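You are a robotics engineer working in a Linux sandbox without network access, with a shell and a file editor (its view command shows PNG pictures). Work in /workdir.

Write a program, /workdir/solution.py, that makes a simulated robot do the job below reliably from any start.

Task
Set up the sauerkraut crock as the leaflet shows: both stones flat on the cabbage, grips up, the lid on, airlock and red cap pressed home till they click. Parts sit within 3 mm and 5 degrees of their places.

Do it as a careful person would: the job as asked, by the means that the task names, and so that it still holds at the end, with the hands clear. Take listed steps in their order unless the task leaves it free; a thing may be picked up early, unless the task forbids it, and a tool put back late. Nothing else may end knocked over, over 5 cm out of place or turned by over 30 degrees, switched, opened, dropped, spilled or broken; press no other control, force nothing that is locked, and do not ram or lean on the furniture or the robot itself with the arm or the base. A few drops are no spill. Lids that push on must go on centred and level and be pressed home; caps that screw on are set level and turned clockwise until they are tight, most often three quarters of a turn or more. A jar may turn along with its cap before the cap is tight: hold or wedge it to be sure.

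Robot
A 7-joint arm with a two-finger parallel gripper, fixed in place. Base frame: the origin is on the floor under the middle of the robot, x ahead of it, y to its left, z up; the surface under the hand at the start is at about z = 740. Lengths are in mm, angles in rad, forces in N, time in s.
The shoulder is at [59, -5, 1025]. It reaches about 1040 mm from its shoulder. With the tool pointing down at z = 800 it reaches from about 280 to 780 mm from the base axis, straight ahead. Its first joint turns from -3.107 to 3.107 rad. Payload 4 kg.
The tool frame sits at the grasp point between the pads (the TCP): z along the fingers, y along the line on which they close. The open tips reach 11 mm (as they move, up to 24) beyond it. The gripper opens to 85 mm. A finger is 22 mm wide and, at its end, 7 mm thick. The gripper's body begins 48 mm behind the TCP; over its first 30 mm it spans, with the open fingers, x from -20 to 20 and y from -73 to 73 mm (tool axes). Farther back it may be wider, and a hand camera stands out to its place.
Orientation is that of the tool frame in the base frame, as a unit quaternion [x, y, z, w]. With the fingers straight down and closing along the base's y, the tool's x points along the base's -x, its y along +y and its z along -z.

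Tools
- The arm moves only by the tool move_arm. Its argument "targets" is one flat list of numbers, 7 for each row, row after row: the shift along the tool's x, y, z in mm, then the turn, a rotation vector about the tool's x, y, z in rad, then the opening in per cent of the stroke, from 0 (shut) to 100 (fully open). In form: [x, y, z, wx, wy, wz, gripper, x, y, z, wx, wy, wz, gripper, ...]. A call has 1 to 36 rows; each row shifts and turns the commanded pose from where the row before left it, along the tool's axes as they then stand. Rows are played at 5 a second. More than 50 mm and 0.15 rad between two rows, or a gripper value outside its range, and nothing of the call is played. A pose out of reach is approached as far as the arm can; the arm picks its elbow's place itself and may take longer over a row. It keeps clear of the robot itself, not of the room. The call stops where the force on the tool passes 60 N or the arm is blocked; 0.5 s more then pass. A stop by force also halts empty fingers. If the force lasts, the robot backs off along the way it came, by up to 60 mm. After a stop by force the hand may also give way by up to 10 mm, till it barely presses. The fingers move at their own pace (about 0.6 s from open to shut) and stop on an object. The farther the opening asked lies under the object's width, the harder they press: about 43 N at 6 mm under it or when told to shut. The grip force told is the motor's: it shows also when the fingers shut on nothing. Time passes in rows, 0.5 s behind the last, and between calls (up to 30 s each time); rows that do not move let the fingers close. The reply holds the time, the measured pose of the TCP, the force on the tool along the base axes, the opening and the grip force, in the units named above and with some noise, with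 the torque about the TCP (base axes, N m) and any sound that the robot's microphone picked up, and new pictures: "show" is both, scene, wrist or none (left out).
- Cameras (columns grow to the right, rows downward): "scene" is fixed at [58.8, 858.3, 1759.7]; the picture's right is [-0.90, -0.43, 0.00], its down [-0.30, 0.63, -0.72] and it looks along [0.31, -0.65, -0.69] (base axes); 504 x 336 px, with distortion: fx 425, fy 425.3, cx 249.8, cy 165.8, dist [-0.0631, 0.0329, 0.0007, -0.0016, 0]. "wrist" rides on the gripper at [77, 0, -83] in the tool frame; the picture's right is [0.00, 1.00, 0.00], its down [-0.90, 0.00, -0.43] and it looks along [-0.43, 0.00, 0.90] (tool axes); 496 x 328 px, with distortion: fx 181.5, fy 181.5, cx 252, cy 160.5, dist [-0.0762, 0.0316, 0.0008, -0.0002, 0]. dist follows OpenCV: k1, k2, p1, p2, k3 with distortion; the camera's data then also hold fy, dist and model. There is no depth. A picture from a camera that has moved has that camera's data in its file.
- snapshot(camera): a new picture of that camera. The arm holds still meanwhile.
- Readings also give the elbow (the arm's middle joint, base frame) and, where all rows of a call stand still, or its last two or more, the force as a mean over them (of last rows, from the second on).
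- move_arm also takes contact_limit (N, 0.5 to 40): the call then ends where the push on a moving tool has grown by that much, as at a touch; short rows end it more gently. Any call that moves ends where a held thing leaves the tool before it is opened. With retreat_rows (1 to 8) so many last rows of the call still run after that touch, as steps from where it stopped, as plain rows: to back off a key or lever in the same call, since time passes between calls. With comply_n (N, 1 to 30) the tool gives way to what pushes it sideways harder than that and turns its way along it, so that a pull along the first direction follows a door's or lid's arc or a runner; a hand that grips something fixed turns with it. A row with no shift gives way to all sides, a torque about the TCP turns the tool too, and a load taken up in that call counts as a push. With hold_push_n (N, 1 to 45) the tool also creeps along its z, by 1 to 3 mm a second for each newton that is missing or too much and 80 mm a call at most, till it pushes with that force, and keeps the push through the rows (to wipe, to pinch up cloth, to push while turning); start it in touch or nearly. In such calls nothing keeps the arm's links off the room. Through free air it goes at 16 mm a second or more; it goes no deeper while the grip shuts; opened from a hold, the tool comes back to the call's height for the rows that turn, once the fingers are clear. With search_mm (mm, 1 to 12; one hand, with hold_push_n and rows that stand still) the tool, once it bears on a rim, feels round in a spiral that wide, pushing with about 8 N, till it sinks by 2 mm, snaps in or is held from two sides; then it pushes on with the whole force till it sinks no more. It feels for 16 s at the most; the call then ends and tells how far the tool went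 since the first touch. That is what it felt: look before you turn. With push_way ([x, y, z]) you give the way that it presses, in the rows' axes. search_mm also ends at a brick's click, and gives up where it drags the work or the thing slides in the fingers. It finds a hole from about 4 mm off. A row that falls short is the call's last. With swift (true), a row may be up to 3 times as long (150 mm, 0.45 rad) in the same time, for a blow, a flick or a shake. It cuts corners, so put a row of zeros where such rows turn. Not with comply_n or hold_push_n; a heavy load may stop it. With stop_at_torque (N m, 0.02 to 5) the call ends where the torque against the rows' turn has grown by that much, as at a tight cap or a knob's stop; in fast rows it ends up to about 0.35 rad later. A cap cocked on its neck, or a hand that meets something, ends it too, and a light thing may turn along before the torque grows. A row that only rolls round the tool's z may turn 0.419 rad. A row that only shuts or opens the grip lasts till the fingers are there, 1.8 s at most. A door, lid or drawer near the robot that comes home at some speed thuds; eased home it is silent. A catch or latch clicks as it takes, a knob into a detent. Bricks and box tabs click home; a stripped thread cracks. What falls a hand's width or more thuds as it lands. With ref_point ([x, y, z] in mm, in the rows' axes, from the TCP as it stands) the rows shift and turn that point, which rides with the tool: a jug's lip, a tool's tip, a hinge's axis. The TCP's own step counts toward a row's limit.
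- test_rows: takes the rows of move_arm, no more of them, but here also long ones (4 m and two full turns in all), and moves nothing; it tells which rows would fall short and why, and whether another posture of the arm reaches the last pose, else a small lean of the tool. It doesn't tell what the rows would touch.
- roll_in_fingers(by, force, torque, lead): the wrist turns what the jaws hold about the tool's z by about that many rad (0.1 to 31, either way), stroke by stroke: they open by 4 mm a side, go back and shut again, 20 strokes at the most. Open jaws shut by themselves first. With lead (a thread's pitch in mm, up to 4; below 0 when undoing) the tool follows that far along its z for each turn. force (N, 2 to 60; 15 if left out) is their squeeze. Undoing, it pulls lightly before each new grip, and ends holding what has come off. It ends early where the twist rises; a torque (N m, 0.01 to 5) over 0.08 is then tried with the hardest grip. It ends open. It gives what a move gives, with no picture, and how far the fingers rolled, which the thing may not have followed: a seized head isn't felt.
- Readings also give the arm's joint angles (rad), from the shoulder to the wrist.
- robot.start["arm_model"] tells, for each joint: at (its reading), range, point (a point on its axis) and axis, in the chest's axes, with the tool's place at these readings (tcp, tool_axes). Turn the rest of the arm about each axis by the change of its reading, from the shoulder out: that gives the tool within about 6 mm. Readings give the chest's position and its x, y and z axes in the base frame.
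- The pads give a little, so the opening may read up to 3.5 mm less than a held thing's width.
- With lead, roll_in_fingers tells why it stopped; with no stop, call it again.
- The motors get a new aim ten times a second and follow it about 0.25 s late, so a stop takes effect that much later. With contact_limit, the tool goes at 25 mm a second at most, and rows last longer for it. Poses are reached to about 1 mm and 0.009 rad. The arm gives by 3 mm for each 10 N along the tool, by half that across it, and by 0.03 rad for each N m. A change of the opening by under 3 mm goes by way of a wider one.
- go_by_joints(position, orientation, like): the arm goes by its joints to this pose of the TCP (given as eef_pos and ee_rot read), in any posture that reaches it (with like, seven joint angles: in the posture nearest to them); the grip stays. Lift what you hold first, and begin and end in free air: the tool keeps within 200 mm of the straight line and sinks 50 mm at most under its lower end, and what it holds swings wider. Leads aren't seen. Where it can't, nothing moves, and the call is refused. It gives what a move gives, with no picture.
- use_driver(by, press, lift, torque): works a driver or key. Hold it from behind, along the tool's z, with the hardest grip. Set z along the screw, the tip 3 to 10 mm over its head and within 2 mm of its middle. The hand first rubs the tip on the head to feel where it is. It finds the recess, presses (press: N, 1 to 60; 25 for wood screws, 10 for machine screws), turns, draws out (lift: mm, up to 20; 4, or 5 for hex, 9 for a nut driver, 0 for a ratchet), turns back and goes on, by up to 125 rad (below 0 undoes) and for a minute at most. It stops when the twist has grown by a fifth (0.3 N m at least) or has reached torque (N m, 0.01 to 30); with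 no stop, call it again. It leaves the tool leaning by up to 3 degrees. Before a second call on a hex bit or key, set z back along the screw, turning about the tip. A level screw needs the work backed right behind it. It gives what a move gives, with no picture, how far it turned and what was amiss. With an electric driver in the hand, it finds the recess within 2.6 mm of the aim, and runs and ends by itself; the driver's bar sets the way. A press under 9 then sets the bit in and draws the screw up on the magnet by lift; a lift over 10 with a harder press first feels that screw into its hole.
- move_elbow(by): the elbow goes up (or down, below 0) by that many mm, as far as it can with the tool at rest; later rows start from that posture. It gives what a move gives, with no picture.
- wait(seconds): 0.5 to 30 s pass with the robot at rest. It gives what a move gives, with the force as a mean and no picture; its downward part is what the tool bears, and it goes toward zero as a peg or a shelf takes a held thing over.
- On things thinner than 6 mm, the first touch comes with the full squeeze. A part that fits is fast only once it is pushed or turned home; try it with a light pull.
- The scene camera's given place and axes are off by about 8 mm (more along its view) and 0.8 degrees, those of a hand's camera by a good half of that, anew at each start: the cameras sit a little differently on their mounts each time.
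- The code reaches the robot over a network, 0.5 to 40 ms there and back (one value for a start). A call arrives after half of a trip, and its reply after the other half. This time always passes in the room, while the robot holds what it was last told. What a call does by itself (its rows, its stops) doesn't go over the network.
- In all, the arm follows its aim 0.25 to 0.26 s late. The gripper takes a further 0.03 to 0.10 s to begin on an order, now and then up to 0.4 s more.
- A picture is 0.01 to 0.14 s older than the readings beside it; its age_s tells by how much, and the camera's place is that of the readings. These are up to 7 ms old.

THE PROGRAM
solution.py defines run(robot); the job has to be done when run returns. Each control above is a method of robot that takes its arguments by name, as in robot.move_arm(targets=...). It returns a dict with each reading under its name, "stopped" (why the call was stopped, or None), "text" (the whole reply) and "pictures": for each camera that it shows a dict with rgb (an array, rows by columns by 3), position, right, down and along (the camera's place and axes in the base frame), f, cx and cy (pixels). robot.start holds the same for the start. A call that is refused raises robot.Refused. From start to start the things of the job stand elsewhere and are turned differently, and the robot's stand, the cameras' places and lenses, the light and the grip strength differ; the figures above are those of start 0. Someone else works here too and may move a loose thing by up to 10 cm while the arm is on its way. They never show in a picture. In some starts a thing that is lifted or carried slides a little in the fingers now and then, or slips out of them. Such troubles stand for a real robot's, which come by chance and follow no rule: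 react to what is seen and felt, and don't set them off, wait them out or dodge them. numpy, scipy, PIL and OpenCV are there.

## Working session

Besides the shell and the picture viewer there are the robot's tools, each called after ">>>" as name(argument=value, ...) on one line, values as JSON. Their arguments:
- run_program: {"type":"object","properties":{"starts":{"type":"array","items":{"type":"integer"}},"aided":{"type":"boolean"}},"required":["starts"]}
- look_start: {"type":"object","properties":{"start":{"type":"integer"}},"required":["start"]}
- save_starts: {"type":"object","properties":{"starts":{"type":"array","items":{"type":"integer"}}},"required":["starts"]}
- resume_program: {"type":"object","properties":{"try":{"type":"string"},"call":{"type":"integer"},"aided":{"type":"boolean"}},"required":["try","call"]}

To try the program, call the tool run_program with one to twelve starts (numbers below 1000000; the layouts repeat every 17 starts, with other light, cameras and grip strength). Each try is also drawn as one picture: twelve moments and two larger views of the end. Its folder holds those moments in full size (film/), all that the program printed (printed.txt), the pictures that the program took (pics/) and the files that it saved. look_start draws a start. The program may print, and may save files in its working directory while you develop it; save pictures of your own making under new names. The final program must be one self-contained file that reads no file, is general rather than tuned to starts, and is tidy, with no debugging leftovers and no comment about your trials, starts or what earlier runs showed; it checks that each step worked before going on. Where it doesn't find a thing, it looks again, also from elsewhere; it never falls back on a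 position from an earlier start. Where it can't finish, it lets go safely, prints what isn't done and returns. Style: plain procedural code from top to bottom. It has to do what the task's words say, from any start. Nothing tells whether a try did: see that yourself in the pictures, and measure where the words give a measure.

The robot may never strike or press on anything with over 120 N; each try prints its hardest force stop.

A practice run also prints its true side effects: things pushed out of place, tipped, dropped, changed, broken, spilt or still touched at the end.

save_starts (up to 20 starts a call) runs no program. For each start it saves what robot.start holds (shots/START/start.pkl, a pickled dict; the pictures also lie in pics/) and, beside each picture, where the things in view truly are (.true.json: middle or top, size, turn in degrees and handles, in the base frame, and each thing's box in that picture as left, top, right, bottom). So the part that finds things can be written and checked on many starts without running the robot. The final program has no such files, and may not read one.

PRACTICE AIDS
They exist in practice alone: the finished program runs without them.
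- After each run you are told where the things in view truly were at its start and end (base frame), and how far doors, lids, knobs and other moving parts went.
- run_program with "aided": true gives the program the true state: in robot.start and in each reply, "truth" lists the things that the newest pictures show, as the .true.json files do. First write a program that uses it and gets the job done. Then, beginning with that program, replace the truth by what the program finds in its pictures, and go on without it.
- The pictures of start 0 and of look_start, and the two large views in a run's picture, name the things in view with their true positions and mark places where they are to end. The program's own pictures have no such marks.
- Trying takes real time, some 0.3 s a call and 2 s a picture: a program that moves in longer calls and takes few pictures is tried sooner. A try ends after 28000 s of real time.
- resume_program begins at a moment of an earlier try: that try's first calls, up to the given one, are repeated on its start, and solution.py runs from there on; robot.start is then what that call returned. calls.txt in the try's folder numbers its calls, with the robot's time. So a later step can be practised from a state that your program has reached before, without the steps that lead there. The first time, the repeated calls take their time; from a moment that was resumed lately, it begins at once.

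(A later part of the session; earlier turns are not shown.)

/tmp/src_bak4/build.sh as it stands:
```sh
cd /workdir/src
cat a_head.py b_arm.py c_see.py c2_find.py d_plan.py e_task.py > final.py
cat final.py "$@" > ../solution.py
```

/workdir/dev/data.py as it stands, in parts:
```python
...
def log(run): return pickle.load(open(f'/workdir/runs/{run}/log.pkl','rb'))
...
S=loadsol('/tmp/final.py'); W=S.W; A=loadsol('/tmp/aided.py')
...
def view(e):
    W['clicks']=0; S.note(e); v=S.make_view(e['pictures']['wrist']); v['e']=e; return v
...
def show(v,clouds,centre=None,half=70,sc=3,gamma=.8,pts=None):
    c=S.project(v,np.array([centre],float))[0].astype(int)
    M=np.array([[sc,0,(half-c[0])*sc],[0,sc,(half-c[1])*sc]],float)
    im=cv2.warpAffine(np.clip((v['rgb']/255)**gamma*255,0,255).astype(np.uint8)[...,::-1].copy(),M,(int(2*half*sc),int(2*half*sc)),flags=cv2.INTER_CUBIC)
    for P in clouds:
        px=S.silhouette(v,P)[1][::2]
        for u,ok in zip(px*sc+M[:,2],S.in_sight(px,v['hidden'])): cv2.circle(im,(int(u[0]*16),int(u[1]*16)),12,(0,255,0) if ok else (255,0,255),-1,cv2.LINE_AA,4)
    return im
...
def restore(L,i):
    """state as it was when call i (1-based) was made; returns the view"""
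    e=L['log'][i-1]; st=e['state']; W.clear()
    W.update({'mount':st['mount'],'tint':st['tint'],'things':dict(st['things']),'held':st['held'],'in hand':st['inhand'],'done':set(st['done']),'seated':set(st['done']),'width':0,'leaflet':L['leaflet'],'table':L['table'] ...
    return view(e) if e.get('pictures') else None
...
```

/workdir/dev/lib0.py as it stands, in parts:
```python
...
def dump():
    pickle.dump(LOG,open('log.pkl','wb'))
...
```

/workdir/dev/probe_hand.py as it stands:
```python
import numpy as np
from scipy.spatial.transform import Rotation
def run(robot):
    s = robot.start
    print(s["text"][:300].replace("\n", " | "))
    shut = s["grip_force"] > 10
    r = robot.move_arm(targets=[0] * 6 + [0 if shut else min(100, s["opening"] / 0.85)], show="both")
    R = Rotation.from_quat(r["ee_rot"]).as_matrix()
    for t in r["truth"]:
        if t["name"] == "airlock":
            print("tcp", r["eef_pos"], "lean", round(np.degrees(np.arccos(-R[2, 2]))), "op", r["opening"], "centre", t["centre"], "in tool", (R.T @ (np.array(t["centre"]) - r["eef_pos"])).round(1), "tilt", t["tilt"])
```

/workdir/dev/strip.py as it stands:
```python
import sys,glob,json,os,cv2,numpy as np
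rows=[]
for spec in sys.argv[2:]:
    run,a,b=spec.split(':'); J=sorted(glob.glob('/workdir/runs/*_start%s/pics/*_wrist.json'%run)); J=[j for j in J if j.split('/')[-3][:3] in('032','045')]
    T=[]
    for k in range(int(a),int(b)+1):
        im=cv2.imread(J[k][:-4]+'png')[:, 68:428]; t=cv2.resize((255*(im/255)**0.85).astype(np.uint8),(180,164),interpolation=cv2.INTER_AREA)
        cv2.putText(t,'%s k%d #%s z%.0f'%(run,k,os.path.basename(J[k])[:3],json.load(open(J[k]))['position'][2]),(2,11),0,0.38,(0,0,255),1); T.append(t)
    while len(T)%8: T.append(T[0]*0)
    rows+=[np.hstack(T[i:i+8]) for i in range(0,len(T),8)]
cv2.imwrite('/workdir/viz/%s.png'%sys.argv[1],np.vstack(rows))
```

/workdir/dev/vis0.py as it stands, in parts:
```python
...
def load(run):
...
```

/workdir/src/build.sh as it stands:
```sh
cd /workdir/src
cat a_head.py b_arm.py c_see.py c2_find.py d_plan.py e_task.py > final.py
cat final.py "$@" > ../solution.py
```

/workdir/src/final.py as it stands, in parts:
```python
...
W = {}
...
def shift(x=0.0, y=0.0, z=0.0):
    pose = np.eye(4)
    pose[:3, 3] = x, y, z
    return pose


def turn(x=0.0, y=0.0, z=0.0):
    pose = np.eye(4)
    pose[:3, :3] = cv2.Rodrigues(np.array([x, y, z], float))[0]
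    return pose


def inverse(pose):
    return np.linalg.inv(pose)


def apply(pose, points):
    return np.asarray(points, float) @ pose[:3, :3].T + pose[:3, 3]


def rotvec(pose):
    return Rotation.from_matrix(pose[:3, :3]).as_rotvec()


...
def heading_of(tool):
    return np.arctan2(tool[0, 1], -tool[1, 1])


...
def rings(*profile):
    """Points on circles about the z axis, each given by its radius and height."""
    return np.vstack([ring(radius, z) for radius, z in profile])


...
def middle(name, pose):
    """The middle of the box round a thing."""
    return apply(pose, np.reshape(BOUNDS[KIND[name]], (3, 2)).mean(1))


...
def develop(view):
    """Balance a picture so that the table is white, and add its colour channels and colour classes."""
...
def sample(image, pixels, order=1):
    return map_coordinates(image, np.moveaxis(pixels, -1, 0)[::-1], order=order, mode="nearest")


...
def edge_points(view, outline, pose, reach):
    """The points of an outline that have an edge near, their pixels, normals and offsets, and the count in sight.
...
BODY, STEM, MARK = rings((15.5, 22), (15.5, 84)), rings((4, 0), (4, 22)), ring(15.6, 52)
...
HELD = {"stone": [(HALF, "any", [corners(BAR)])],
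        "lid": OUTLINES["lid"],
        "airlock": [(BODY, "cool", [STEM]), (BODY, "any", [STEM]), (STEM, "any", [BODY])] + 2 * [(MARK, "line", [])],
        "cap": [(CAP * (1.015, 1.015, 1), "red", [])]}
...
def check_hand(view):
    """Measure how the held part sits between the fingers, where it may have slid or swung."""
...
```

>>> run_program(starts=[3000,3001,3002,3003,3004,3005,3006,3007,3008,3009,3010,3011])

```text
start 3000: the program ran to its end; ended at 337 s after 169 calls; force stops 0; side effects: none; picture: runs/049_start3000/film.png
truly, at the start (base frame, mm): stoneware crock middle [538.0, 478.0, 804.0], turned -44.0 degrees; weighting stone middle [352.0, 426.0, 758.0], turned 132.0 degrees; weighting stone middle [675.0, 246.0, 758.0], turned 29.0 degrees; crock lid middle [494.0, 715.0, 758.0], turned -44.0 degrees; airlock middle [353.0, 637.0, 756.0], turned -144.0 degrees; red airlock cap middle [696.0, 519.0, 746.0], turned -110.0 degrees
truly, at the end (base frame, mm): stoneware crock middle [538.0, 478.0, 804.0], turned -44.0 degrees; crock lid middle [539.0, 476.0, 879.0], turned -90.0 degrees; airlock middle [539.0, 476.0, 917.0], turned -177.0 degrees; red airlock cap middle [539.0, 476.0, 956.0], turned -126.0 degrees
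The crock is set up.

start 3001: the program ran to its end; ended at 296 s after 148 calls; force stops 0; side effects: none; picture: runs/049_start3001/film.png
truly, at the start (base frame, mm): stoneware crock middle [584.0, -77.0, 804.0], turned 100.0 degrees; weighting stone middle [754.0, 100.0, 758.0], turned -31.0 degrees; weighting stone middle [756.0, -200.0, 758.0], turned 56.0 degrees; crock lid middle [764.0, 322.0, 758.0], turned -22.0 degrees; airlock middle [505.0, 308.0, 756.0], turned -179.0 degrees; red airlock cap middle [586.0, -221.0, 746.0], turned -61.0 degrees
truly, at the end (base frame, mm): stoneware crock middle [584.0, -77.0, 804.0], turned 100.0 degrees; crock lid middle [582.0, -78.0, 879.0], turned -80.0 degrees; airlock middle [582.0, -78.0, 917.0], turned 162.0 degrees; red airlock cap middle [582.0, -78.0, 956.0], turned -31.0 degrees; airlock holder middle [600.0, 345.0, 756.0], turned -90.0 degrees
The crock is set up.

start 3002: the program ran to its end; ended at 286 s after 142 calls; force stops 0; side effects: none; picture: runs/049_start3002/film.png
truly, at the start (base frame, mm): stoneware crock middle [608.0, 65.0, 804.0], turned 87.0 degrees; weighting stone middle [482.0, 240.0, 758.0], turned -165.0 degrees; weighting stone middle [693.0, -189.0, 758.0], turned 14.0 degrees; crock lid middle [676.0, 251.0, 758.0], turned 11.0 degrees; airlock middle [505.0, 527.0, 756.0], turned -83.0 degrees; red airlock cap middle [521.0, -82.0, 746.0], turned -76.0 degrees; airlock holder middle [550.0, 445.0, 756.0], turned -90.0 degrees
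truly, at the end (base frame, mm): stoneware crock middle [609.0, 65.0, 804.0], turned 87.0 degrees; crock lid middle [607.0, 65.0, 879.0], turned -3.0 degrees; airlock middle [607.0, 65.0, 917.0], turned 178.0 degrees; red airlock cap middle [607.0, 65.0, 956.0], turned -1.0 degrees; airlock holder middle [550.0, 445.0, 756.0], turned -90.0 degrees
The crock is set up.

start 3003: the program ran to its end; ended at 330 s after 163 calls; force stops 0; side effects: none; picture: runs/049_start3003/film.png
truly, at the start (base frame, mm): stoneware crock middle [560.0, 288.0, 804.0], turned -129.0 degrees; weighting stone middle [338.0, 409.0, 758.0], turned -118.0 degrees; weighting stone middle [723.0, 433.0, 758.0], turned 109.0 degrees; crock lid middle [467.0, 593.0, 758.0], turned 52.0 degrees; airlock middle [226.0, 686.0, 756.0], turned 108.0 degrees; red airlock cap middle [578.0, 466.0, 746.0], turned 148.0 degrees
truly, at the end (base frame, mm): stoneware crock middle [560.0, 288.0, 804.0], turned -129.0 degrees; crock lid middle [559.0, 289.0, 879.0], turned 22.0 degrees; airlock middle [559.0, 289.0, 917.0], turned 47.0 degrees; red airlock cap middle [559.0, 289.0, 956.0], turned 133.0 degrees; airlock holder middle [286.0, 633.0, 756.0], turned -45.0 degrees
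The crock is set up.

start 3004: the program ran to its end; ended at 353 s after 186 calls; force stops 0; side effects: none; picture: runs/049_start3004/film.png
truly, at the start (base frame, mm): stoneware crock middle [538.0, 418.0, 804.0], turned 152.0 degrees; weighting stone middle [367.0, 493.0, 758.0], turned -149.0 degrees; weighting stone middle [609.0, 243.0, 758.0], turned -129.0 degrees; crock lid middle [511.0, 678.0, 758.0], turned -42.0 degrees; airlock middle [235.0, 488.0, 756.0], turned 34.0 degrees; red airlock cap middle [710.0, 373.0, 746.0], turned -73.0 degrees; airlock holder middle [228.0, 592.0, 756.0], turned -50.0 degrees
truly, at the end (base frame, mm): stoneware crock middle [538.0, 418.0, 804.0], turned 152.0 degrees; crock lid middle [539.0, 417.0, 879.0], turned -63.0 degrees; airlock middle [539.0, 417.0, 917.0], turned -88.0 degrees; red airlock cap middle [539.0, 417.0, 956.0], turned -60.0 degrees; airlock holder middle [228.0, 592.0, 756.0], turned -50.0 degrees
The crock is set up.

start 3005: the program ran to its end; ended at 284 s after 134 calls; force stops 0; side effects: none; picture: runs/049_start3005/film.png
truly, at the start (base frame, mm): stoneware crock middle [186.0, 613.0, 804.0], turned -174.0 degrees; weighting stone middle [80.0, 398.0, 758.0], turned 51.0 degrees; weighting stone middle [365.0, 495.0, 758.0], turned 162.0 degrees; crock lid middle [-66.0, 709.0, 758.0], turned -81.0 degrees; airlock middle [68.0, 540.0, 756.0], turned 1.0 degrees; red airlock cap middle [395.0, 746.0, 746.0], turned 6.0 degrees
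truly, at the end (base frame, mm): stoneware crock middle [186.0, 613.0, 804.0], turned -174.0 degrees; crock lid middle [185.0, 613.0, 879.0], turned -141.0 degrees; airlock middle [185.0, 613.0, 917.0], turned -114.0 degrees; red airlock cap middle [185.0, 613.0, 956.0], turned 21.0 degrees
The crock is set up.

start 3006: the program ran to its end; ended at 337 s after 167 calls; force stops 0; side effects: none; picture: runs/049_start3006/film.png
truly, at the start (base frame, mm): stoneware crock middle [625.0, -84.0, 804.0], turned 99.0 degrees; weighting stone middle [574.0, 115.0, 758.0], turned 2.0 degrees; weighting stone middle [493.0, -309.0, 758.0], turned 98.0 degrees; crock lid middle [743.0, 193.0, 758.0], turned -90.0 degrees; airlock middle [725.0, 364.0, 756.0], turned 97.0 degrees; red airlock cap middle [744.0, 70.0, 746.0], turned -109.0 degrees
truly, at the end (base frame, mm): stoneware crock middle [625.0, -84.0, 804.0], turned 99.0 degrees; crock lid middle [626.0, -84.0, 879.0], turned -117.0 degrees; airlock middle [626.0, -84.0, 917.0], turned -162.0 degrees; red airlock cap middle [626.0, -84.0, 956.0], turned -123.0 degrees
The crock is set up.

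start 3007: the program ran to its end; ended at 305 s after 155 calls; force stops 0; side effects: none; picture: runs/049_start3007/film.png
truly, at the start (base frame, mm): stoneware crock middle [521.0, 307.0, 804.0], turned -42.0 degrees; weighting stone middle [411.0, 509.0, 758.0], turned 131.0 degrees; weighting stone middle [701.0, 194.0, 758.0], turned -12.0 degrees; crock lid middle [557.0, 574.0, 758.0], turned -36.0 degrees; airlock middle [298.0, 462.0, 756.0], turned -62.0 degrees; red airlock cap middle [733.0, 328.0, 746.0], turned -153.0 degrees; airlock holder middle [322.0, 598.0, 756.0], turned -45.0 degrees
truly, at the end (base frame, mm): stoneware crock middle [521.0, 307.0, 804.0], turned -42.0 degrees; crock lid middle [520.0, 308.0, 879.0], turned -51.0 degrees; airlock middle [520.0, 308.0, 917.0], turned 42.0 degrees; red airlock cap middle [520.0, 308.0, 956.0], turned -154.0 degrees; airlock holder middle [322.0, 598.0, 756.0], turned -45.0 degrees
The crock is set up.

start 3008: the program ran to its end; ended at 388 s after 190 calls; force stops 0; side effects: none; picture: runs/049_start3008/film.png
truly, at the start (base frame, mm): stoneware crock middle [473.0, -172.0, 804.0], turned 72.0 degrees; weighting stone middle [664.0, -190.0, 758.0], turned -72.0 degrees; weighting stone middle [643.0, -420.0, 758.0], turned 132.0 degrees; crock lid middle [698.0, 54.0, 758.0], turned -93.0 degrees; airlock middle [664.0, 211.0, 756.0], turned -4.0 degrees; red airlock cap middle [815.0, -166.0, 746.0], turned 45.0 degrees
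truly, at the end (base frame, mm): stoneware crock middle [473.0, -172.0, 804.0], turned 72.0 degrees; crock lid middle [472.0, -171.0, 879.0], turned -123.0 degrees; airlock middle [472.0, -171.0, 917.0], turned 152.0 degrees; red airlock cap middle [472.0, -171.0, 956.0], turned 30.0 degrees; airlock holder middle [600.0, 195.0, 756.0], turned -90.0 degrees
The crock is set up.

start 3009: the program ran to its end; ended at 333 s after 163 calls; force stops 0; side effects: none; picture: runs/049_start3009/film.png
truly, at the start (base frame, mm): stoneware crock middle [408.0, -87.0, 804.0], turned -78.0 degrees; weighting stone middle [527.0, 129.0, 758.0], turned -166.0 degrees; weighting stone middle [584.0, -80.0, 758.0], turned 14.0 degrees; crock lid middle [696.0, 79.0, 758.0], turned -97.0 degrees; airlock middle [507.0, 333.0, 756.0], turned 151.0 degrees; red airlock cap middle [715.0, -89.0, 746.0], turned 89.0 degrees
truly, at the end (base frame, mm): stoneware crock middle [408.0, -87.0, 804.0], turned -78.0 degrees; crock lid middle [408.0, -87.0, 879.0], turned -67.0 degrees; airlock middle [408.0, -87.0, 917.0], turned -19.0 degrees; red airlock cap middle [408.0, -87.0, 956.0], turned 88.0 degrees
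The crock is set up.

start 3010: the program ran to its end; ended at 614 s after 310 calls; force stops 0; side effects: none; picture: runs/049_start3010/film.png
truly, at the start (base frame, mm): stoneware crock middle [626.0, -247.0, 804.0], turned -70.0 degrees; weighting stone middle [740.0, 200.0, 758.0], turned -76.0 degrees; weighting stone middle [624.0, -418.0, 758.0], turned -37.0 degrees; crock lid middle [602.0, -2.0, 758.0], turned -135.0 degrees; airlock middle [434.0, 17.0, 756.0], turned 124.0 degrees; red airlock cap middle [402.0, -220.0, 746.0], turned -87.0 degrees
truly, at the end (base frame, mm): stoneware crock middle [626.0, -247.0, 804.0], turned -70.0 degrees; crock lid middle [625.0, -247.0, 879.0], turned -174.0 degrees; airlock middle [625.0, -247.0, 917.0], turned 7.0 degrees; red airlock cap middle [625.0, -247.0, 956.0], turned -41.0 degrees; leaflet middle [857.0, -248.0, 873.0], turned -85.0 degrees
The crock is set up.

start 3011: the program ran to its end; ended at 320 s after 163 calls; force stops 0; side effects: none; picture: runs/049_start3011/film.png
truly, at the start (base frame, mm): stoneware crock middle [703.0, -37.0, 804.0], turned 89.0 degrees; weighting stone middle [519.0, 150.0, 758.0], turned 43.0 degrees; weighting stone middle [718.0, -196.0, 758.0], turned 68.0 degrees; crock lid middle [735.0, 206.0, 758.0], turned -90.0 degrees; airlock middle [517.0, 386.0, 756.0], turned 27.0 degrees; red airlock cap middle [583.0, -87.0, 746.0], turned 25.0 degrees; airlock holder middle [600.0, 345.0, 756.0], turned -90.0 degrees
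truly, at the end (base frame, mm): stoneware crock middle [703.0, -37.0, 804.0], turned 89.0 degrees; crock lid middle [704.0, -38.0, 879.0], turned -109.0 degrees; airlock middle [704.0, -38.0, 917.0], turned 164.0 degrees; red airlock cap middle [704.0, -38.0, 956.0], turned -20.0 degrees; airlock holder middle [600.0, 345.0, 756.0], turned -90.0 degrees
The crock is set up.
```

```bash
cd /workdir; cat > dev/openpic.py <<'EOF'
# last picture of the open crock in each unaided try, and the pictures taken over the crock
import json,glob,os,sys,numpy as np,cv2
LAY={0:(656,-176)}
for s,c in {1000:[625,-84],1001:[521,307],1002:[473,-172],1003:[408,-87],1004:[626,-247],1005:[703,-37],1006:[656,-176],1007:[662,-17],1008:[664,-126],1009:[664,-145],1010:[708,-128],1011:[538,478],1012:[584,-77],1013:[608,65],1014:[560,288],1015:[538,418],1016:[186,613]}.items(): LAY[s%17]=c
T=[]
for d in sorted(glob.glob('/workdir/runs/%s_start*'%sys.argv[1])):
    s=int(d.split('start')[-1]); cx,cy=LAY[s%17]
    J=sorted(glob.glob(d+'/pics/*_wrist.json')); C=[json.load(open(j)) for j in J]; P=[np.array(c['position']) for c in C]
    def code(k):
        near=np.hypot(P[k][0]-cx,P[k][1]-cy)<110
        return '%d%s%.0f'%(k,'C' if near else 'S' if C[k]['along'][2]>-0.5 else '_',P[k][2])
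    k=max(k for k in range(8,len(P)) if np.linalg.norm(P[k]-P[k-1])<6 and np.hypot(P[k][0]-cx,P[k][1]-cy)<110 and P[k][2]<1065)
    j,c,p=J[k],C[k],P[k]; n=int(os.path.basename(j)[:3])
    print(s,'open k',k,'call~',n-k-3,'|',' '.join(map(code,range(7,len(P)))))
    R=np.array([c['right'],c['down'],c['along']]); l=R@(np.array([cx,cy,840])-p); u=l[:2]/l[2]*c['f']+(c['cx'],c['cy']); h=c['f']*85/l[2]
    t=cv2.warpAffine(cv2.imread(j[:-4]+'png'),np.array([[120/h,0,120-u[0]*120/h],[0,120/h,120-u[1]*120/h]]),(240,240),flags=cv2.INTER_CUBIC)
    t=(255*(t/255)**0.8).astype(np.uint8); cv2.putText(t,str(s),(3,14),0,0.5,(0,0,255),1); T.append(t)
while len(T)%4: T.append(T[0]*0)
cv2.imwrite('/workdir/viz/open_%s.png'%sys.argv[1],np.vstack([np.hstack(T[i:i+4]) for i in range(0,len(T),4)]))
EOF
python dev/openpic.py 049; sed -i "s/; J=\[j for j in J if j.split('\/')\[-3\]\[:3\] in('032','045')\]/; J=[j for j in J if j.split('\/')[-3]==J[0].split('\/')[-3]]/" dev/strip.py
```

```text
3000 open k 16 call~ 84 | 7_953 8_884 9C1042 10C1060 11_938 12_868 13C1023 14C1058 15C1057 16C1058 17_966 18_898 19C1078 20C1087 21_934 22_864 23_910 24_1087 25_950 26_881 27S985 28C1149 29_941 30_871 31C1118 32C1154 33_1170
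3001 open k 16 call~ 76 | 7_935 8_867 9C1025 10C1059 11_951 12_881 13C1039 14C1059 15C1059 16C1058 17_961 18_890 19C1072 20C1087 21_949 22_880 23S970 24C1150 25_927 26_857 27C1104 28C1153 29_1170
3002 open k 16 call~ 68 | 7_938 8_868 9C1026 10C1057 11_939 12_868 13C1025 14C1058 15C1058 16C1058 17_952 18_882 19C1063 20C1087 21_950 22_880 23S988 24S986 25C1149 26_927 27_856 28C1101 29C1153 30_1170
3003 open k 16 call~ 68 | 7_938 8_870 9C1030 10C1058 11_961 12_892 13C1049 14C1058 15C1057 16C1057 17_953 18_882 19_951 20_961 21_890 22C1070 23C1087 24_937 25_868 26_913 27_1087 28_949 29_879 30S985 31C1150 32_934 33_862 34C1105 35C1153 36_1170
3004 open k 16 call~ 82 | 7_939 8_868 9C1026 10C1059 11_938 12_868 13C1027 14C1058 15C1057 16C1058 17_959 18_890 19_1057 20_962 21_891 22C1070 23C1084 24C1087 25_950 26_879 27S969 28C1151 29_931 30_863 31C1106 32C1112 33C1112 34C1153 35_1170
3005 open k 16 call~ 54 | 7_938 8_868 9C1025 10C1059 11_938 12_869 13C1028 14C1058 15C1058 16C1058 17_951 18_882 19C1063 20C1087 21_920 22_850 23_895 24_1088 25_950 26_880 27S969 28C1150 29_942 30_871 31C1116 32C1153 33_1170
3006 open k 16 call~ 73 | 7_938 8_868 9C1025 10C1058 11_939 12_867 13C1025 14C1058 15C1058 16C1058 17_952 18_882 19_951 20_961 21_890 22C1069 23C1086 24_937 25_868 26_914 27_1088 28_951 29_879 30S984 31C1149 32_931 33_863 34C1106 35C1152 36C1170
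3007 open k 16 call~ 74 | 7_936 8_866 9C1024 10C1058 11_938 12_868 13C1026 14C1057 15C1057 16C1058 17_953 18_881 19C1059 20C1087 21_951 22_880 23S972 24C1149 25_934 26_862 27C1106 28C1108 29C1154 30_1170
3008 open k 16 call~ 69 | 7_937 8_868 9C1026 10C1059 11_953 12_885 13C1041 14C1059 15C1059 16C1058 17_950 18_882 19C1065 20C1088 21_932 22_862 23_905 24_1087 25_950 26_881 27_950 28_1088 29_918 30_850 31_895 32_1086 33_949 34_879 35S986 36C1148 37_941 38_870 39C1114 40C1153 41_1170
3009 open k 16 call~ 66 | 7_936 8_868 9C1025 10C1049 11_938 12_868 13C1027 14C1050 15C1050 16C1050 17_945 18_875 19C1055 20C1078 21_919 22_850 23_896 24_1087 25_948 26_879 27S987 28C1141 29_934 30_862 31C1106 32C1104 33C1145 34_1171
3010 open k 20 call~ 87 | 7_953 8_883 9C1042 10C1057 11_937 12_868 13C1027 14C1058 15C1058 16C1058 17_947 18_876 19C1055 20C1056 21C1088 22_900 23_830 24_874 25_1088 26_949 27_880 28S983 29S986 30S986 31S986 32S986 33S986 34S986 35S985 36_926 37_925 38_927 39_926 40_1086 41_948 42_879 43S986 44C1149 45_934 46_863 47_932 48_932 49_861 50_1150 51_1160 52_1160 53_932 54_862 55C1105 56C1153 57C1170
3011 open k 16 call~ 68 | 7_938 8_868 9C1028 10C1058 11_937 12_868 13C1028 14C1057 15C1057 16C1058 17_952 18_881 19_1058 20_951 21_881 22C1062 23C1087 24_950 25_879 26S970 27C1150 28_947 29_878 30C1122 31C1152 32_1173
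```

View /workdir/viz/open_049.png

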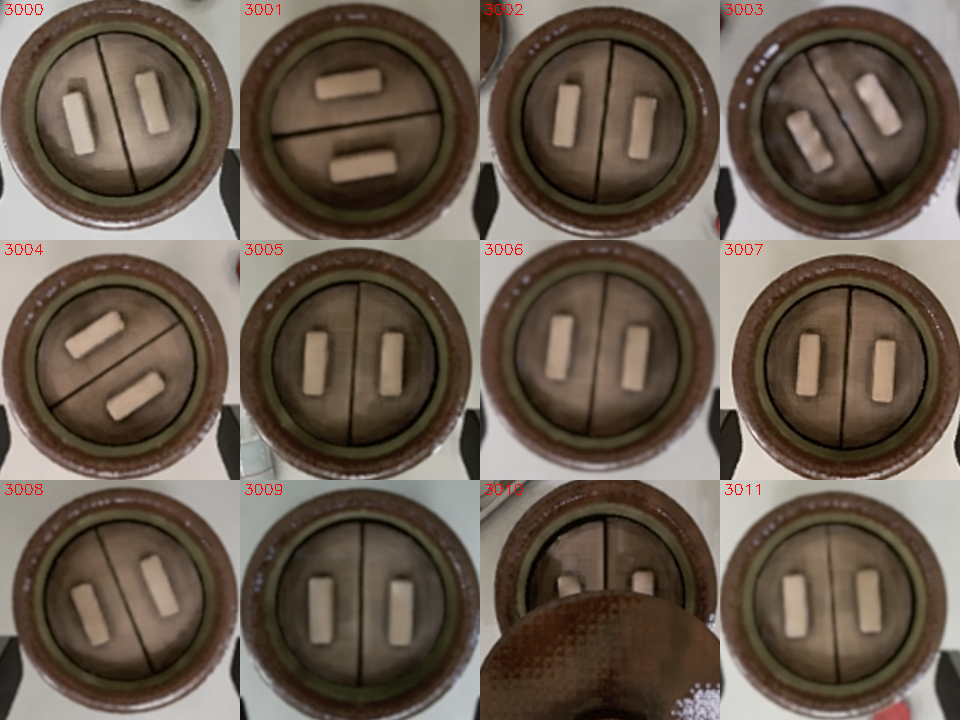

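```bash
cd /workdir; python dev/strip.py s5 3010:16:16 3010:26:56 3008:25:35; python - <<'EOF'
import cv2,glob,numpy as np
J=sorted(glob.glob('/workdir/runs/049_start3010/pics/*_wrist.png'))
T=[cv2.resize(cv2.imread(J[k])[60:260,172:332],None,fx=2,fy=2,interpolation=cv2.INTER_CUBIC) for k in (28,29,35,43)]
cv2.imwrite('/workdir/viz/s6.png',(255*(np.hstack(T)/255)**0.8).astype(np.uint8))
EOF
```

```text
(no output)
```

View /workdir/viz/s5.png

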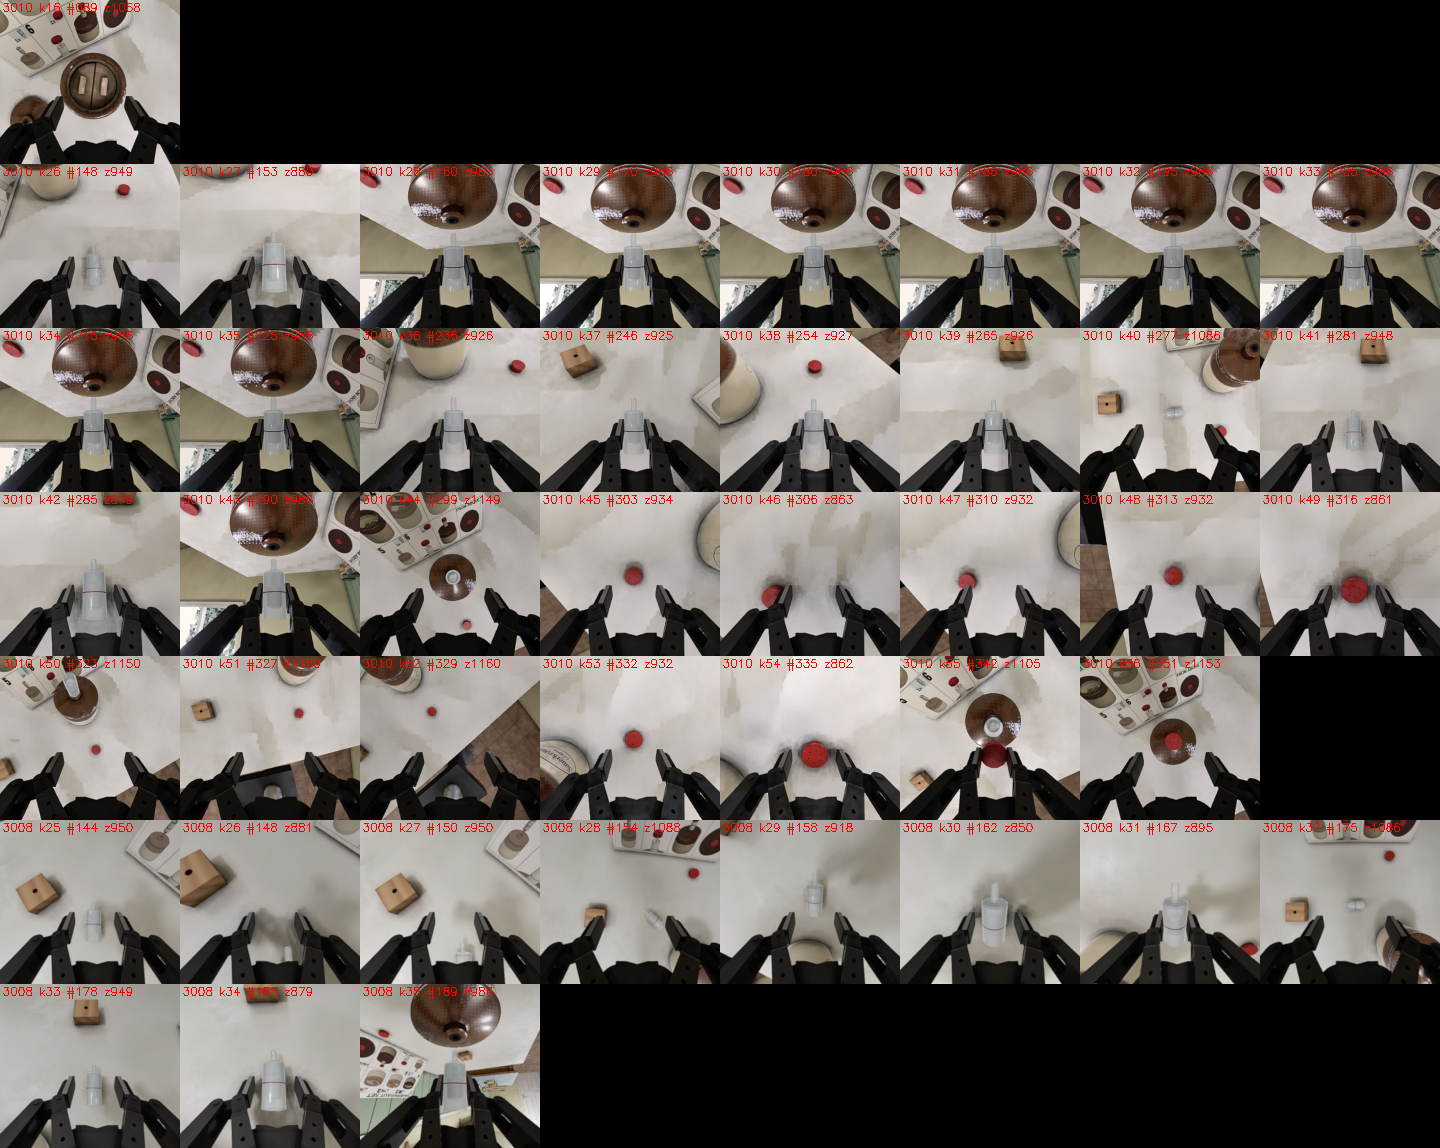

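View /workdir/viz/s6.png

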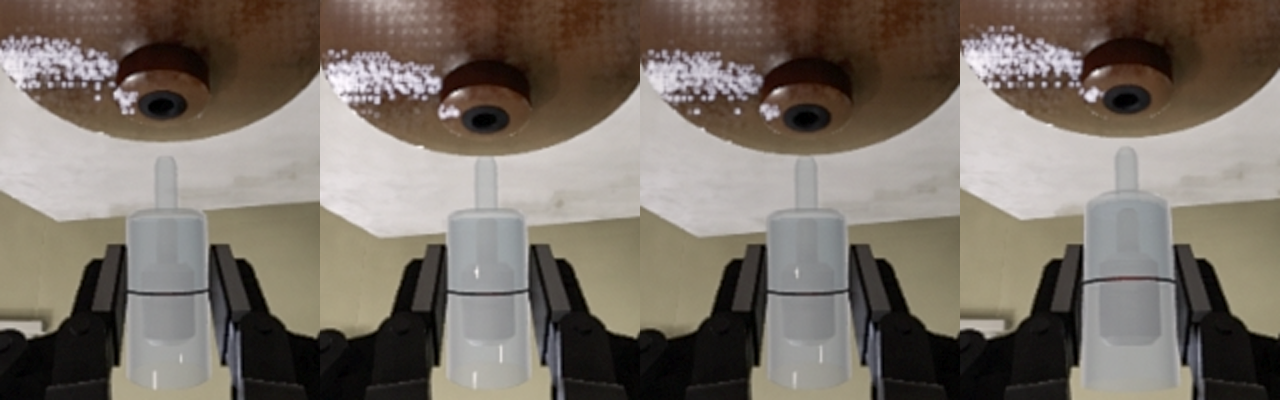

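```bash
cd /workdir; sed -n 116,135p runs/049_start3010/calls.txt | awk '{printf "%s:%s%s  ", $1,$2,($4=="wait"?"w":"")}'; cp src/final.py /tmp/final.py; cd dev; time N=12 python eh2.py 022 023 025 026 027 029 031 airlock; cp probe_hand.py ../solution.py
```

```text
116:223.0w  117:230.4  118:231.5  119:232.2  120:233.9  121:240.9  122:241.6  123:242.7  124:243.9w  125:247.2  126:247.9  127:249.1  128:250.6  129:258.5  130:264.1  131:265.3w  132:266.0  133:267.6  134:268.9w  135:269.8  airlock  0 n130 mean [-0.3 -0.   0.   0. ] sd [0.6 0.3 0.5 0.9] share min 0.00 med 0.00 BAD 11
      58:484 0.00 [-1.  -0.2 -1.3] 6 [0, 0]
      72:245 0.00 [ 0.9 -0.3 -6.7] -15 [0, 0]
      79:140 0.00 [-1.3 -0.1 -1.9] 6 [0, 0]
      79:143 0.00 [-1.1  0.5 -1.1] -6 [0, 0]
      79:151 0.00 [-1.  -0.4 -1.1] -6 [0, 0]
      79:157 0.00 [-0.9  0.2 -0.8] -5 [0, 0]
      79:165 0.00 [-0.9  0.5 -0.3] -6 [0, 0]
      81:119 0.00 [-1.4 -0.1 -2.6] -15 [0, 0]
      81:164 0.00 [-1.   0.7 -1.6] 5 [0, 0]
      81:167 0.00 [-3.9  0.5 -0.4] 1 [0, 0]
      103:131 0.00 [ 0.2 -0.  -3.3] 7 [0, 0]
airlock  1 n109 mean [-0.5 -0.   0.1  0.3] sd [0.8 0.3 0.7 1.5] share min 0.00 med 0.00 BAD 32
      52:98 0.15 [-1.1  0.3  4. ] -7 [0, 0]
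      55:123 0.26 [-0.2 -0.4  5.8] 13 [0, 0]
      57:96 0.15 [ 1.5 -0.5 -4.6] 6 [0, 0]
      65:101 0.15 [-1.2  0.2  2.3] -3 [0, 0]
      68:163 0.15 [-1.7  0.2  2.1] -0 [0, 0]
      69:127 0.26 [-0.2 -0.2 -0.8] 17 [0, 0]
      71:149 0.21 [-0.1  0.  -1.4] 5 [0, 0]
      71:165 0.14 [-0.2 -0.3 -2.5] 7 [0, 0]
      72:205 -0.23 [-0.   0.2 -4.7] -12 [0, 0]
      72:216 -0.18 [-0.4  0.2 -4.2] -10 [0, 0]
      72:239 -0.20 [ -0.4  -0.4 -10.4] -26 [0, 0]
      72:245 -0.17 [  2.2  -0.3 -11.4] -22 [0, 0]
real	2m4.874s
user	4m0.033s
sys	0m2.153s
```

>>> resume_program(try="049_start3010", call=132, aided=true)

```text
start 3010: the program ran to its end; ended at 267 s after 1 calls; force stops 0; side effects: kraut airlock is still touched; picture: runs/050_start3010/film.png
truly, at the start (base frame, mm): stoneware crock middle [626.0, -247.0, 804.0], turned -70.0 degrees; weighting stone middle [740.0, 200.0, 758.0], turned -76.0 degrees; weighting stone middle [624.0, -418.0, 758.0], turned -37.0 degrees; crock lid middle [602.0, -2.0, 758.0], turned -135.0 degrees; airlock middle [434.0, 17.0, 756.0], turned 124.0 degrees; red airlock cap middle [402.0, -220.0, 746.0], turned -87.0 degrees
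truly, at the end (base frame, mm): stoneware crock middle [626.0, -247.0, 804.0], turned -70.0 degrees; crock lid middle [626.0, -247.0, 879.0], turned -174.0 degrees; airlock middle [624.0, -260.0, 960.0], turned -2.0 degrees; red airlock cap middle [402.0, -220.0, 746.0], turned -87.0 degrees; leaflet middle [857.0, -248.0, 873.0], turned -85.0 degrees
time_s: 266.0 | eef_pos: [630.3, -237.8, 978.1] | ee_rot: [0.732, 0.564, -0.305, 0.232] | wrist_force: [-0.5, -1.1, -0.7] | mean force: [-0.15, 0.16, -0.48] | moment: [0.01, 0.0, 0.03] | opening: 31.0 | grip_force: 41.5 | joint angles: [-0.162, 0.916, -0.295, 0.967, 0.97, 1.611, 1.131] | elbow: [386.7, -59.3, 1282.3]
tcp [630.3, -237.8, 978.2] lean 45 op 31.0 centre [624.0, -260.0, 960.0] in tool [-3.4 -0.3 29.2] tilt 12
```

```bash
cd /workdir; sh src/build.sh; cd dev; cat > cache_air.py <<'EOF'
# cache of upright in-hand pictures of the airlock: (tag, view, mount, first belief, true centre, true tilt)
import os; os.environ['NOBUILD']='1'
from data import *
RUNS=sorted(r.split('/')[-2] for r in glob.glob('/workdir/runs/0[2-9][0-9]_*/log.pkl') if r.split('/')[-2][:3] in ('022','023','025','026','027','029','031'))
out=[]
for run in RUNS:
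    L=log(run); first=None
    for i,e in enumerate(L['log'],1):
        n=e['state']['held']
        if not n: first=None
        elif first is None: first=e['state']['inhand']
        if not(e.get('pictures') and n=='airlock' and e.get('truth') and e['opening']>8 and e['stack'][1:3]==['hover','line_up']): continue
        v=restore(L,i); P=[t for t in e['truth'] if t['name']=='airlock']
        if not P: continue
        v={k:v[k] for k in ('tool','opening','rgb','lens','dist')}; v['rgb']=np.uint8(v['rgb'])
        out.append(dict(tag=run[9:]+':%d'%i,view=v,mount=W['mount'],tint=W['tint'],first=first,centre=np.array(P[0]['centre'],float),tilt=P[0]['tilt']))
pickle.dump(out,open('/tmp/air.pkl','wb')); print(len(out))
EOF
python cache_air.py; cat > air.py <<'EOF'
import os; os.environ['NOBUILD']='1'
from data import *
C=pickle.load(open('/tmp/air.pkl','rb'))
def load(c):
    W.clear(); W.update({'mount':c['mount'],'tint':c['tint'],'held':'airlock','in hand':c['first']})
    return S.develop(dict(c['view'],rgb=np.float32(c['view']['rgb'])))
def truth(c):
    tool=c['view']['tool']; p=tool@c['first']; H=S.turn(z=S.heading_of(tool))
    if c['tilt']>10:
        p=S.shift(*p[:3,3])@H@S.turn(y=np.radians(c['tilt'])*c.get('sign',SIGN))@S.inverse(H)@S.shift(*-p[:3,3])@p
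    return S.shift(*(c['centre']-S.middle('airlock',p)))@p
SIGN=-1
if __name__=='__main__':
    T=[]
    for tag in sys.argv[1:]:
        c=[c for c in C if c['tag']==tag][0]; v=load(c); p=truth(c); S.check_hand(v); q=v['tool']@W['in hand']
        print(tag,c['tilt'],S.inverse(v['tool'])@np.r_[c['centre'],1],S.middle('airlock',c['first']))
        for pose in (p,q): T.append(show(v,[S.apply(pose,x) for x in (S.BODY,S.STEM,S.MARK)],S.middle('airlock',p),75,3)[:,100:350])
    cv2.imwrite('/workdir/viz/air.png',np.hstack(T))
EOF
python air.py 72:169 79:140 58:484
```

```text
85
72:169 15 [ 3.2  0.2 22.8  1. ] [ 4.9 -0.  21.4]
79:140 0 [ 7.   0.1 20.4  1. ] [ 6.6 -0.  20.4]
58:484 0 [ 5.4  0.2 20.5  1. ] [ 5.4 -0.  20.4]
```

View /workdir/viz/air.png

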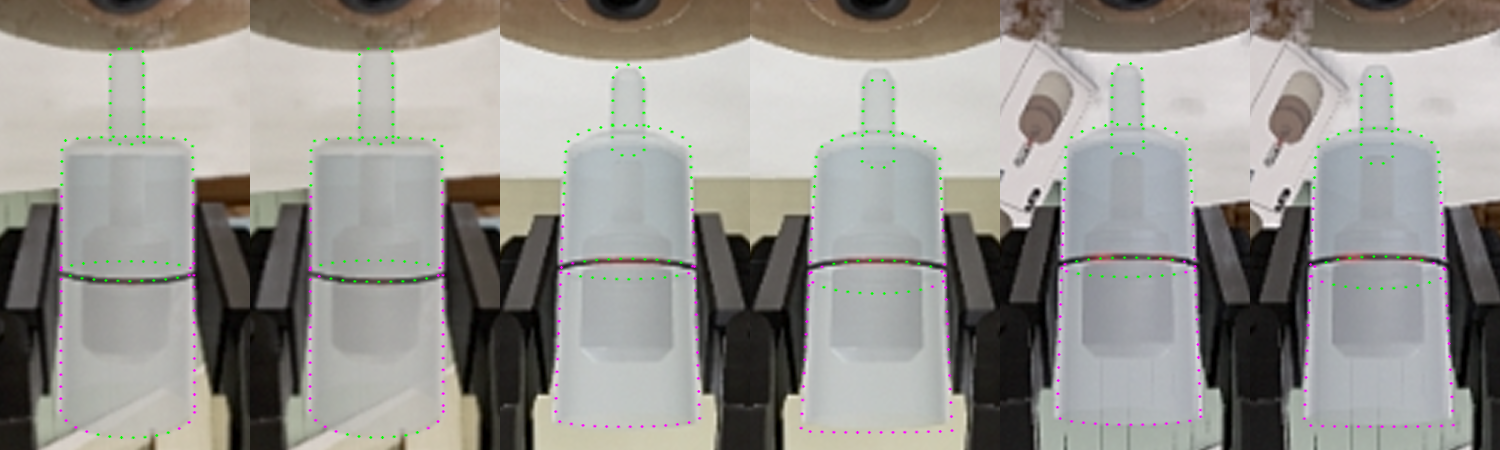

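```bash
cd /workdir/dev; cat > air2.py <<'EOF'
from air import *
from multiprocessing import Pool
VAR={}
RIDGE='''
_es=edge_steps
def edge_steps(view, channel, pixels, normals, reach):
    if channel!="line": return _es(view, channel, pixels, normals, reach)
    stations = np.arange(-reach - 1.5, reach + 1.51, 0.5)
    across = pixels[:, None] + stations[:, None] * normals[:, None]
    along = (normals[:, ::-1] * (1, -1))[:, None]
    p=sum(sample(view["light"], across + side * along) for side in (-1, 0, 1))/3
    return np.minimum(p[:,:-6],p[:,6:])-p[:,3:-3]
'''
SHAPE='''
B2=rings((13,22),(15.4,24.5),(15.4,84)); S2=rings((2.3,0),(4,3),(4,22))
HELD["airlock"]=[(B2,"cool",[S2]),(B2,"any",[S2]),(S2,"any",[B2])]+2*[(MARK,"line",[])]
'''
SHAPE2='''
B2=rings((13,22),(15.4,24.5),(15.4,84)); S2=rings((2.3,0),(4,3),(4,22))
HELD["airlock"]=[(B2,"any",[S2]),(S2,"any",[B2]),(S2,"any",[B2])]+2*[(MARK,"line",[])]
'''
OPEN='''
_ch=check_hand
def check_hand(view): _ch(dict(view,hidden=view["hidden"]&False))
'''
for k in os.environ.get('V','').split('+'):
    if k: exec(globals()[k],S.__dict__)
if os.environ.get('X'): exec(os.environ['X'],S.__dict__)
def one(i):
    c=C[i]; v=load(c); tool=v['tool']; p=truth(c); H=S.turn(z=S.heading_of(tool)); rng=np.random.default_rng(i); R=[]
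    piv=S.shift(*S.apply(tool,(0,0,15)))@H
    for k in range(2):
        b=p if c['tilt']>10 or np.linalg.norm(S.middle('airlock',tool@c['first'])-c['centre'])>2 else tool@c['first']
        if k: b=S.shift(*H[:3,:3]@(rng.uniform(-4,4),0,rng.uniform(0,7)))@piv@S.turn(y=rng.uniform(-.28,.28))@S.inverse(piv)@p
        W['in hand']=S.inverse(tool)@b; S.check_hand(v); q=tool@W['in hand']
        d=H[:3,:3].T@(q-p)[:3,3]; a=np.degrees(S.rotvec(S.inverse(H)@q@S.inverse(p)@H)[1])
        R.append((c['tag'],k,np.r_[d[0],d[2],a]))
    return R
if __name__=='__main__':
    cv2.setNumThreads(1)
    R=sum(Pool(2).map(one,range(len(C)),1),[])
    for k in (0,1):
        Q=[r for r in R if r[1]==k]; D=np.array([r[2] for r in Q]); bad=abs(D[:,0])>2.2
        print(os.environ.get('V'),k,'n',len(Q),'tip err mean',D[~bad].mean(0),'sd',D[~bad].std(0),'BAD',bad.sum(),[(r[0],r[2].round().tolist()) for r,b in zip(Q,bad) if b][:int(os.environ.get('N',4))])
EOF
for v in "" RIDGE SHAPE OPEN RIDGE+SHAPE+OPEN RIDGE+SHAPE2+OPEN; do V=$v python air2.py; done
```

```text
 0 n 85 tip err mean [-0.2  0.2 -0. ] sd [0.3 0.4 0. ] BAD 13 [('58:484', [-4.0, 2.0, 6.0]), ('58:491', [-4.0, 1.0, 6.0]), ('58:499', [-5.0, 2.0, 6.0]), ('58:506', [-4.0, 2.0, 6.0])]
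 1 n 85 tip err mean [-0.7  0.7  1.4] sd [1.  1.1 3.1] BAD 43 [('55:123', [-4.0, 1.0, 3.0]), ('58:484', [-3.0, 3.0, 7.0]), ('58:491', [-4.0, 2.0, 7.0]), ('58:499', [-5.0, 3.0, 7.0])]
RIDGE 0 n 85 tip err mean [-0.2  0.2 -0. ] sd [0.3 0.4 0. ] BAD 12 [('58:484', [-4.0, 2.0, 6.0]), ('58:491', [-4.0, 1.0, 6.0]), ('58:499', [-5.0, 2.0, 6.0]), ('58:506', [-5.0, 2.0, 6.0])]
RIDGE 1 n 85 tip err mean [-0.7  0.5  1.1] sd [1.1 1.1 3. ] BAD 46 [('55:123', [-5.0, 1.0, 5.0]), ('57:125', [-2.0, 4.0, 11.0]), ('58:484', [-3.0, 2.0, 7.0]), ('58:491', [-4.0, 2.0, 7.0])]
SHAPE 0 n 85 tip err mean [ 0.1  0.1 -0.1] sd [0.7 0.4 0.4] BAD 17 [('54:152', [5.0, -0.0, -4.0]), ('57:125', [3.0, -0.0, -2.0]), ('60:132', [3.0, -0.0, -1.0]), ('62:116', [3.0, 1.0, -1.0])]
SHAPE 1 n 85 tip err mean [ 1.1 -0.1 -0.9] sd [0.8 0.6 1.3] BAD 34 [('54:152', [4.0, 0.0, -4.0]), ('57:125', [3.0, 1.0, 3.0]), ('60:132', [3.0, 0.0, 2.0]), ('65:120', [-6.0, 4.0, 10.0])]
OPEN 0 n 85 tip err mean [-0.2  0.1 -0. ] sd [0.3 0.4 0. ] BAD 4 [('55:123', [4.0, -1.0, -3.0]), ('77:98', [6.0, -1.0, -3.0]), ('104:117', [2.0, 0.0, -1.0]), ('105:115', [3.0, 2.0, 3.0])]
OPEN 1 n 85 tip err mean [-0.3  0.4  1. ] sd [1.1 0.5 1.5] BAD 40 [('54:152', [-4.0, 1.0, 4.0]), ('55:123', [-3.0, 3.0, 7.0]), ('57:125', [3.0, -0.0, -2.0]), ('58:484', [-3.0, 1.0, 3.0])]
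RIDGE+SHAPE+OPEN 0 n 85 tip err mean [0.2 0.1 0.1] sd [0.7 0.4 0.4] BAD 8 [('77:98', [4.0, -0.0, -2.0]), ('83:129', [3.0, 0.0, -1.0]), ('100:116', [3.0, -1.0, -1.0]), ('101:126', [3.0, -0.0, -1.0])]
RIDGE+SHAPE+OPEN 1 n 85 tip err mean [1.2 0.1 0.3] sd [0.7 0.4 1. ] BAD 35 [('54:152', [3.0, 0.0, -2.0]), ('60:132', [3.0, -0.0, -1.0]), ('62:116', [2.0, 1.0, -1.0]), ('65:120', [2.0, -0.0, -1.0])]
RIDGE+SHAPE2+OPEN 0 n 85 tip err mean [ 0.2  0.1 -0. ] sd [0.8 0.4 0.2] BAD 19 [('55:123', [3.0, 1.0, 1.0]), ('66:149', [2.0, 1.0, -1.0]), ('73:197', [3.0, 0.0, -3.0]), ('77:98', [2.0, 1.0, 2.0])]
RIDGE+SHAPE2+OPEN 1 n 85 tip err mean [1.2 0.1 0.2] sd [0.7 0.4 1.1] BAD 33 [('54:152', [3.0, 0.0, -2.0]), ('57:125', [3.0, -0.0, -2.0]), ('62:116', [2.0, 1.0, -1.0]), ('66:149', [3.0, 0.0, -1.0])]
```

```bash
cd /workdir/dev; cat > air3.py <<'EOF'
import os; os.environ['V']='RIDGE'
from air2 import *
B2=S.rings((13,22),(15.4,24.5),(15.4,84)); S2=S.rings((2.3,0),(4,3),(4,22))
acc={}; T=[]
for c in C:
    if c['tilt']>2: continue
    v=load(c); v['hidden']=v['hidden']&False; p=truth(c)
    if np.linalg.norm(S.middle('airlock',v['tool']@c['first'])-c['centre'])<1.2: p=v['tool']@c['first']
    eye=(v['tool']@W['mount'])[:3,3]
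    for nm,o in (('body any',(B2,'any',[S2])),('body cool',(B2,'cool',[S2])),('body light',(B2,'light',[S2])),('stem',(S2,'any',[B2])),('mark',(S.MARK,'line',[]))):
        pts,px,nr,off,cnt=S.edge_points(v,o,p,3); loc=S.apply(S.inverse(p),pts); mm=off*np.linalg.norm(pts-eye,axis=1)/181.5
        for l,m,n in zip(loc,mm,nr):
            z=l[2]; part='end' if abs(n[1])>0.8 else 'side' if abs(n[0])>0.8 else 'corner'
            acc.setdefault((nm,part,int(z//15*15)),[]).append(m)
    if len(T)<6 and c['tag'][-1] in '0369': T.append(show(v,[S.apply(p,x) for x in (B2,S2)],S.middle('airlock',p),75,3)[:,100:350])
for k in sorted(acc):
    a=np.array(acc[k])
    if len(a)>60: print(k,len(a),'q25/50/75',np.round(np.percentile(a,(25,50,75)),2).tolist())
cv2.imwrite('/workdir/viz/air.png',np.hstack(T))
EOF
python air3.py
```

```text
('body any', 'corner', 15) 415 q25/50/75 [0.4, 0.71, 0.99]
('body any', 'end', 15) 719 q25/50/75 [0.28, 0.52, 0.79]
('body any', 'end', 75) 1712 q25/50/75 [-0.11, 0.04, 0.21]
('body any', 'side', 15) 718 q25/50/75 [-0.54, -0.25, 0.68]
('body any', 'side', 30) 1688 q25/50/75 [0.47, 0.68, 0.82]
('body any', 'side', 45) 1672 q25/50/75 [0.43, 0.6, 0.74]
('body any', 'side', 60) 1674 q25/50/75 [0.45, 0.65, 0.84]
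('body any', 'side', 75) 1084 q25/50/75 [-0.2, 0.81, 1.25]
('body cool', 'corner', 15) 391 q25/50/75 [-0.14, 0.57, 0.94]
('body cool', 'end', 15) 688 q25/50/75 [-0.19, 0.44, 0.82]
('body cool', 'end', 75) 1651 q25/50/75 [-0.2, -0.01, 0.19]
('body cool', 'side', 15) 697 q25/50/75 [-0.09, 0.34, 0.68]
('body cool', 'side', 30) 1649 q25/50/75 [0.31, 0.57, 0.76]
('body cool', 'side', 45) 1671 q25/50/75 [0.25, 0.48, 0.7]
('body cool', 'side', 60) 1642 q25/50/75 [0.27, 0.48, 0.7]
('body cool', 'side', 75) 1051 q25/50/75 [0.33, 0.59, 0.85]
('body light', 'corner', 15) 99 q25/50/75 [0.98, 1.18, 1.34]
('body light', 'end', 15) 356 q25/50/75 [-0.86, -0.53, 0.57]
('body light', 'end', 75) 766 q25/50/75 [-0.32, -0.04, 0.25]
('body light', 'side', 15) 313 q25/50/75 [0.71, 0.85, 0.97]
('body light', 'side', 30) 1579 q25/50/75 [0.58, 0.73, 0.86]
('body light', 'side', 45) 1672 q25/50/75 [0.43, 0.6, 0.74]
('body light', 'side', 60) 1657 q25/50/75 [0.46, 0.65, 0.85]
('body light', 'side', 75) 820 q25/50/75 [0.85, 1.13, 1.42]
('mark', 'end', 45) 1640 q25/50/75 [-0.01, 0.19, 0.33]
('stem', 'end', 0) 147 q25/50/75 [0.58, 0.86, 1.12]
('stem', 'side', 0) 1385 q25/50/75 [0.32, 0.5, 0.69]
('stem', 'side', 15) 126 q25/50/75 [0.36, 0.48, 0.62]
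```

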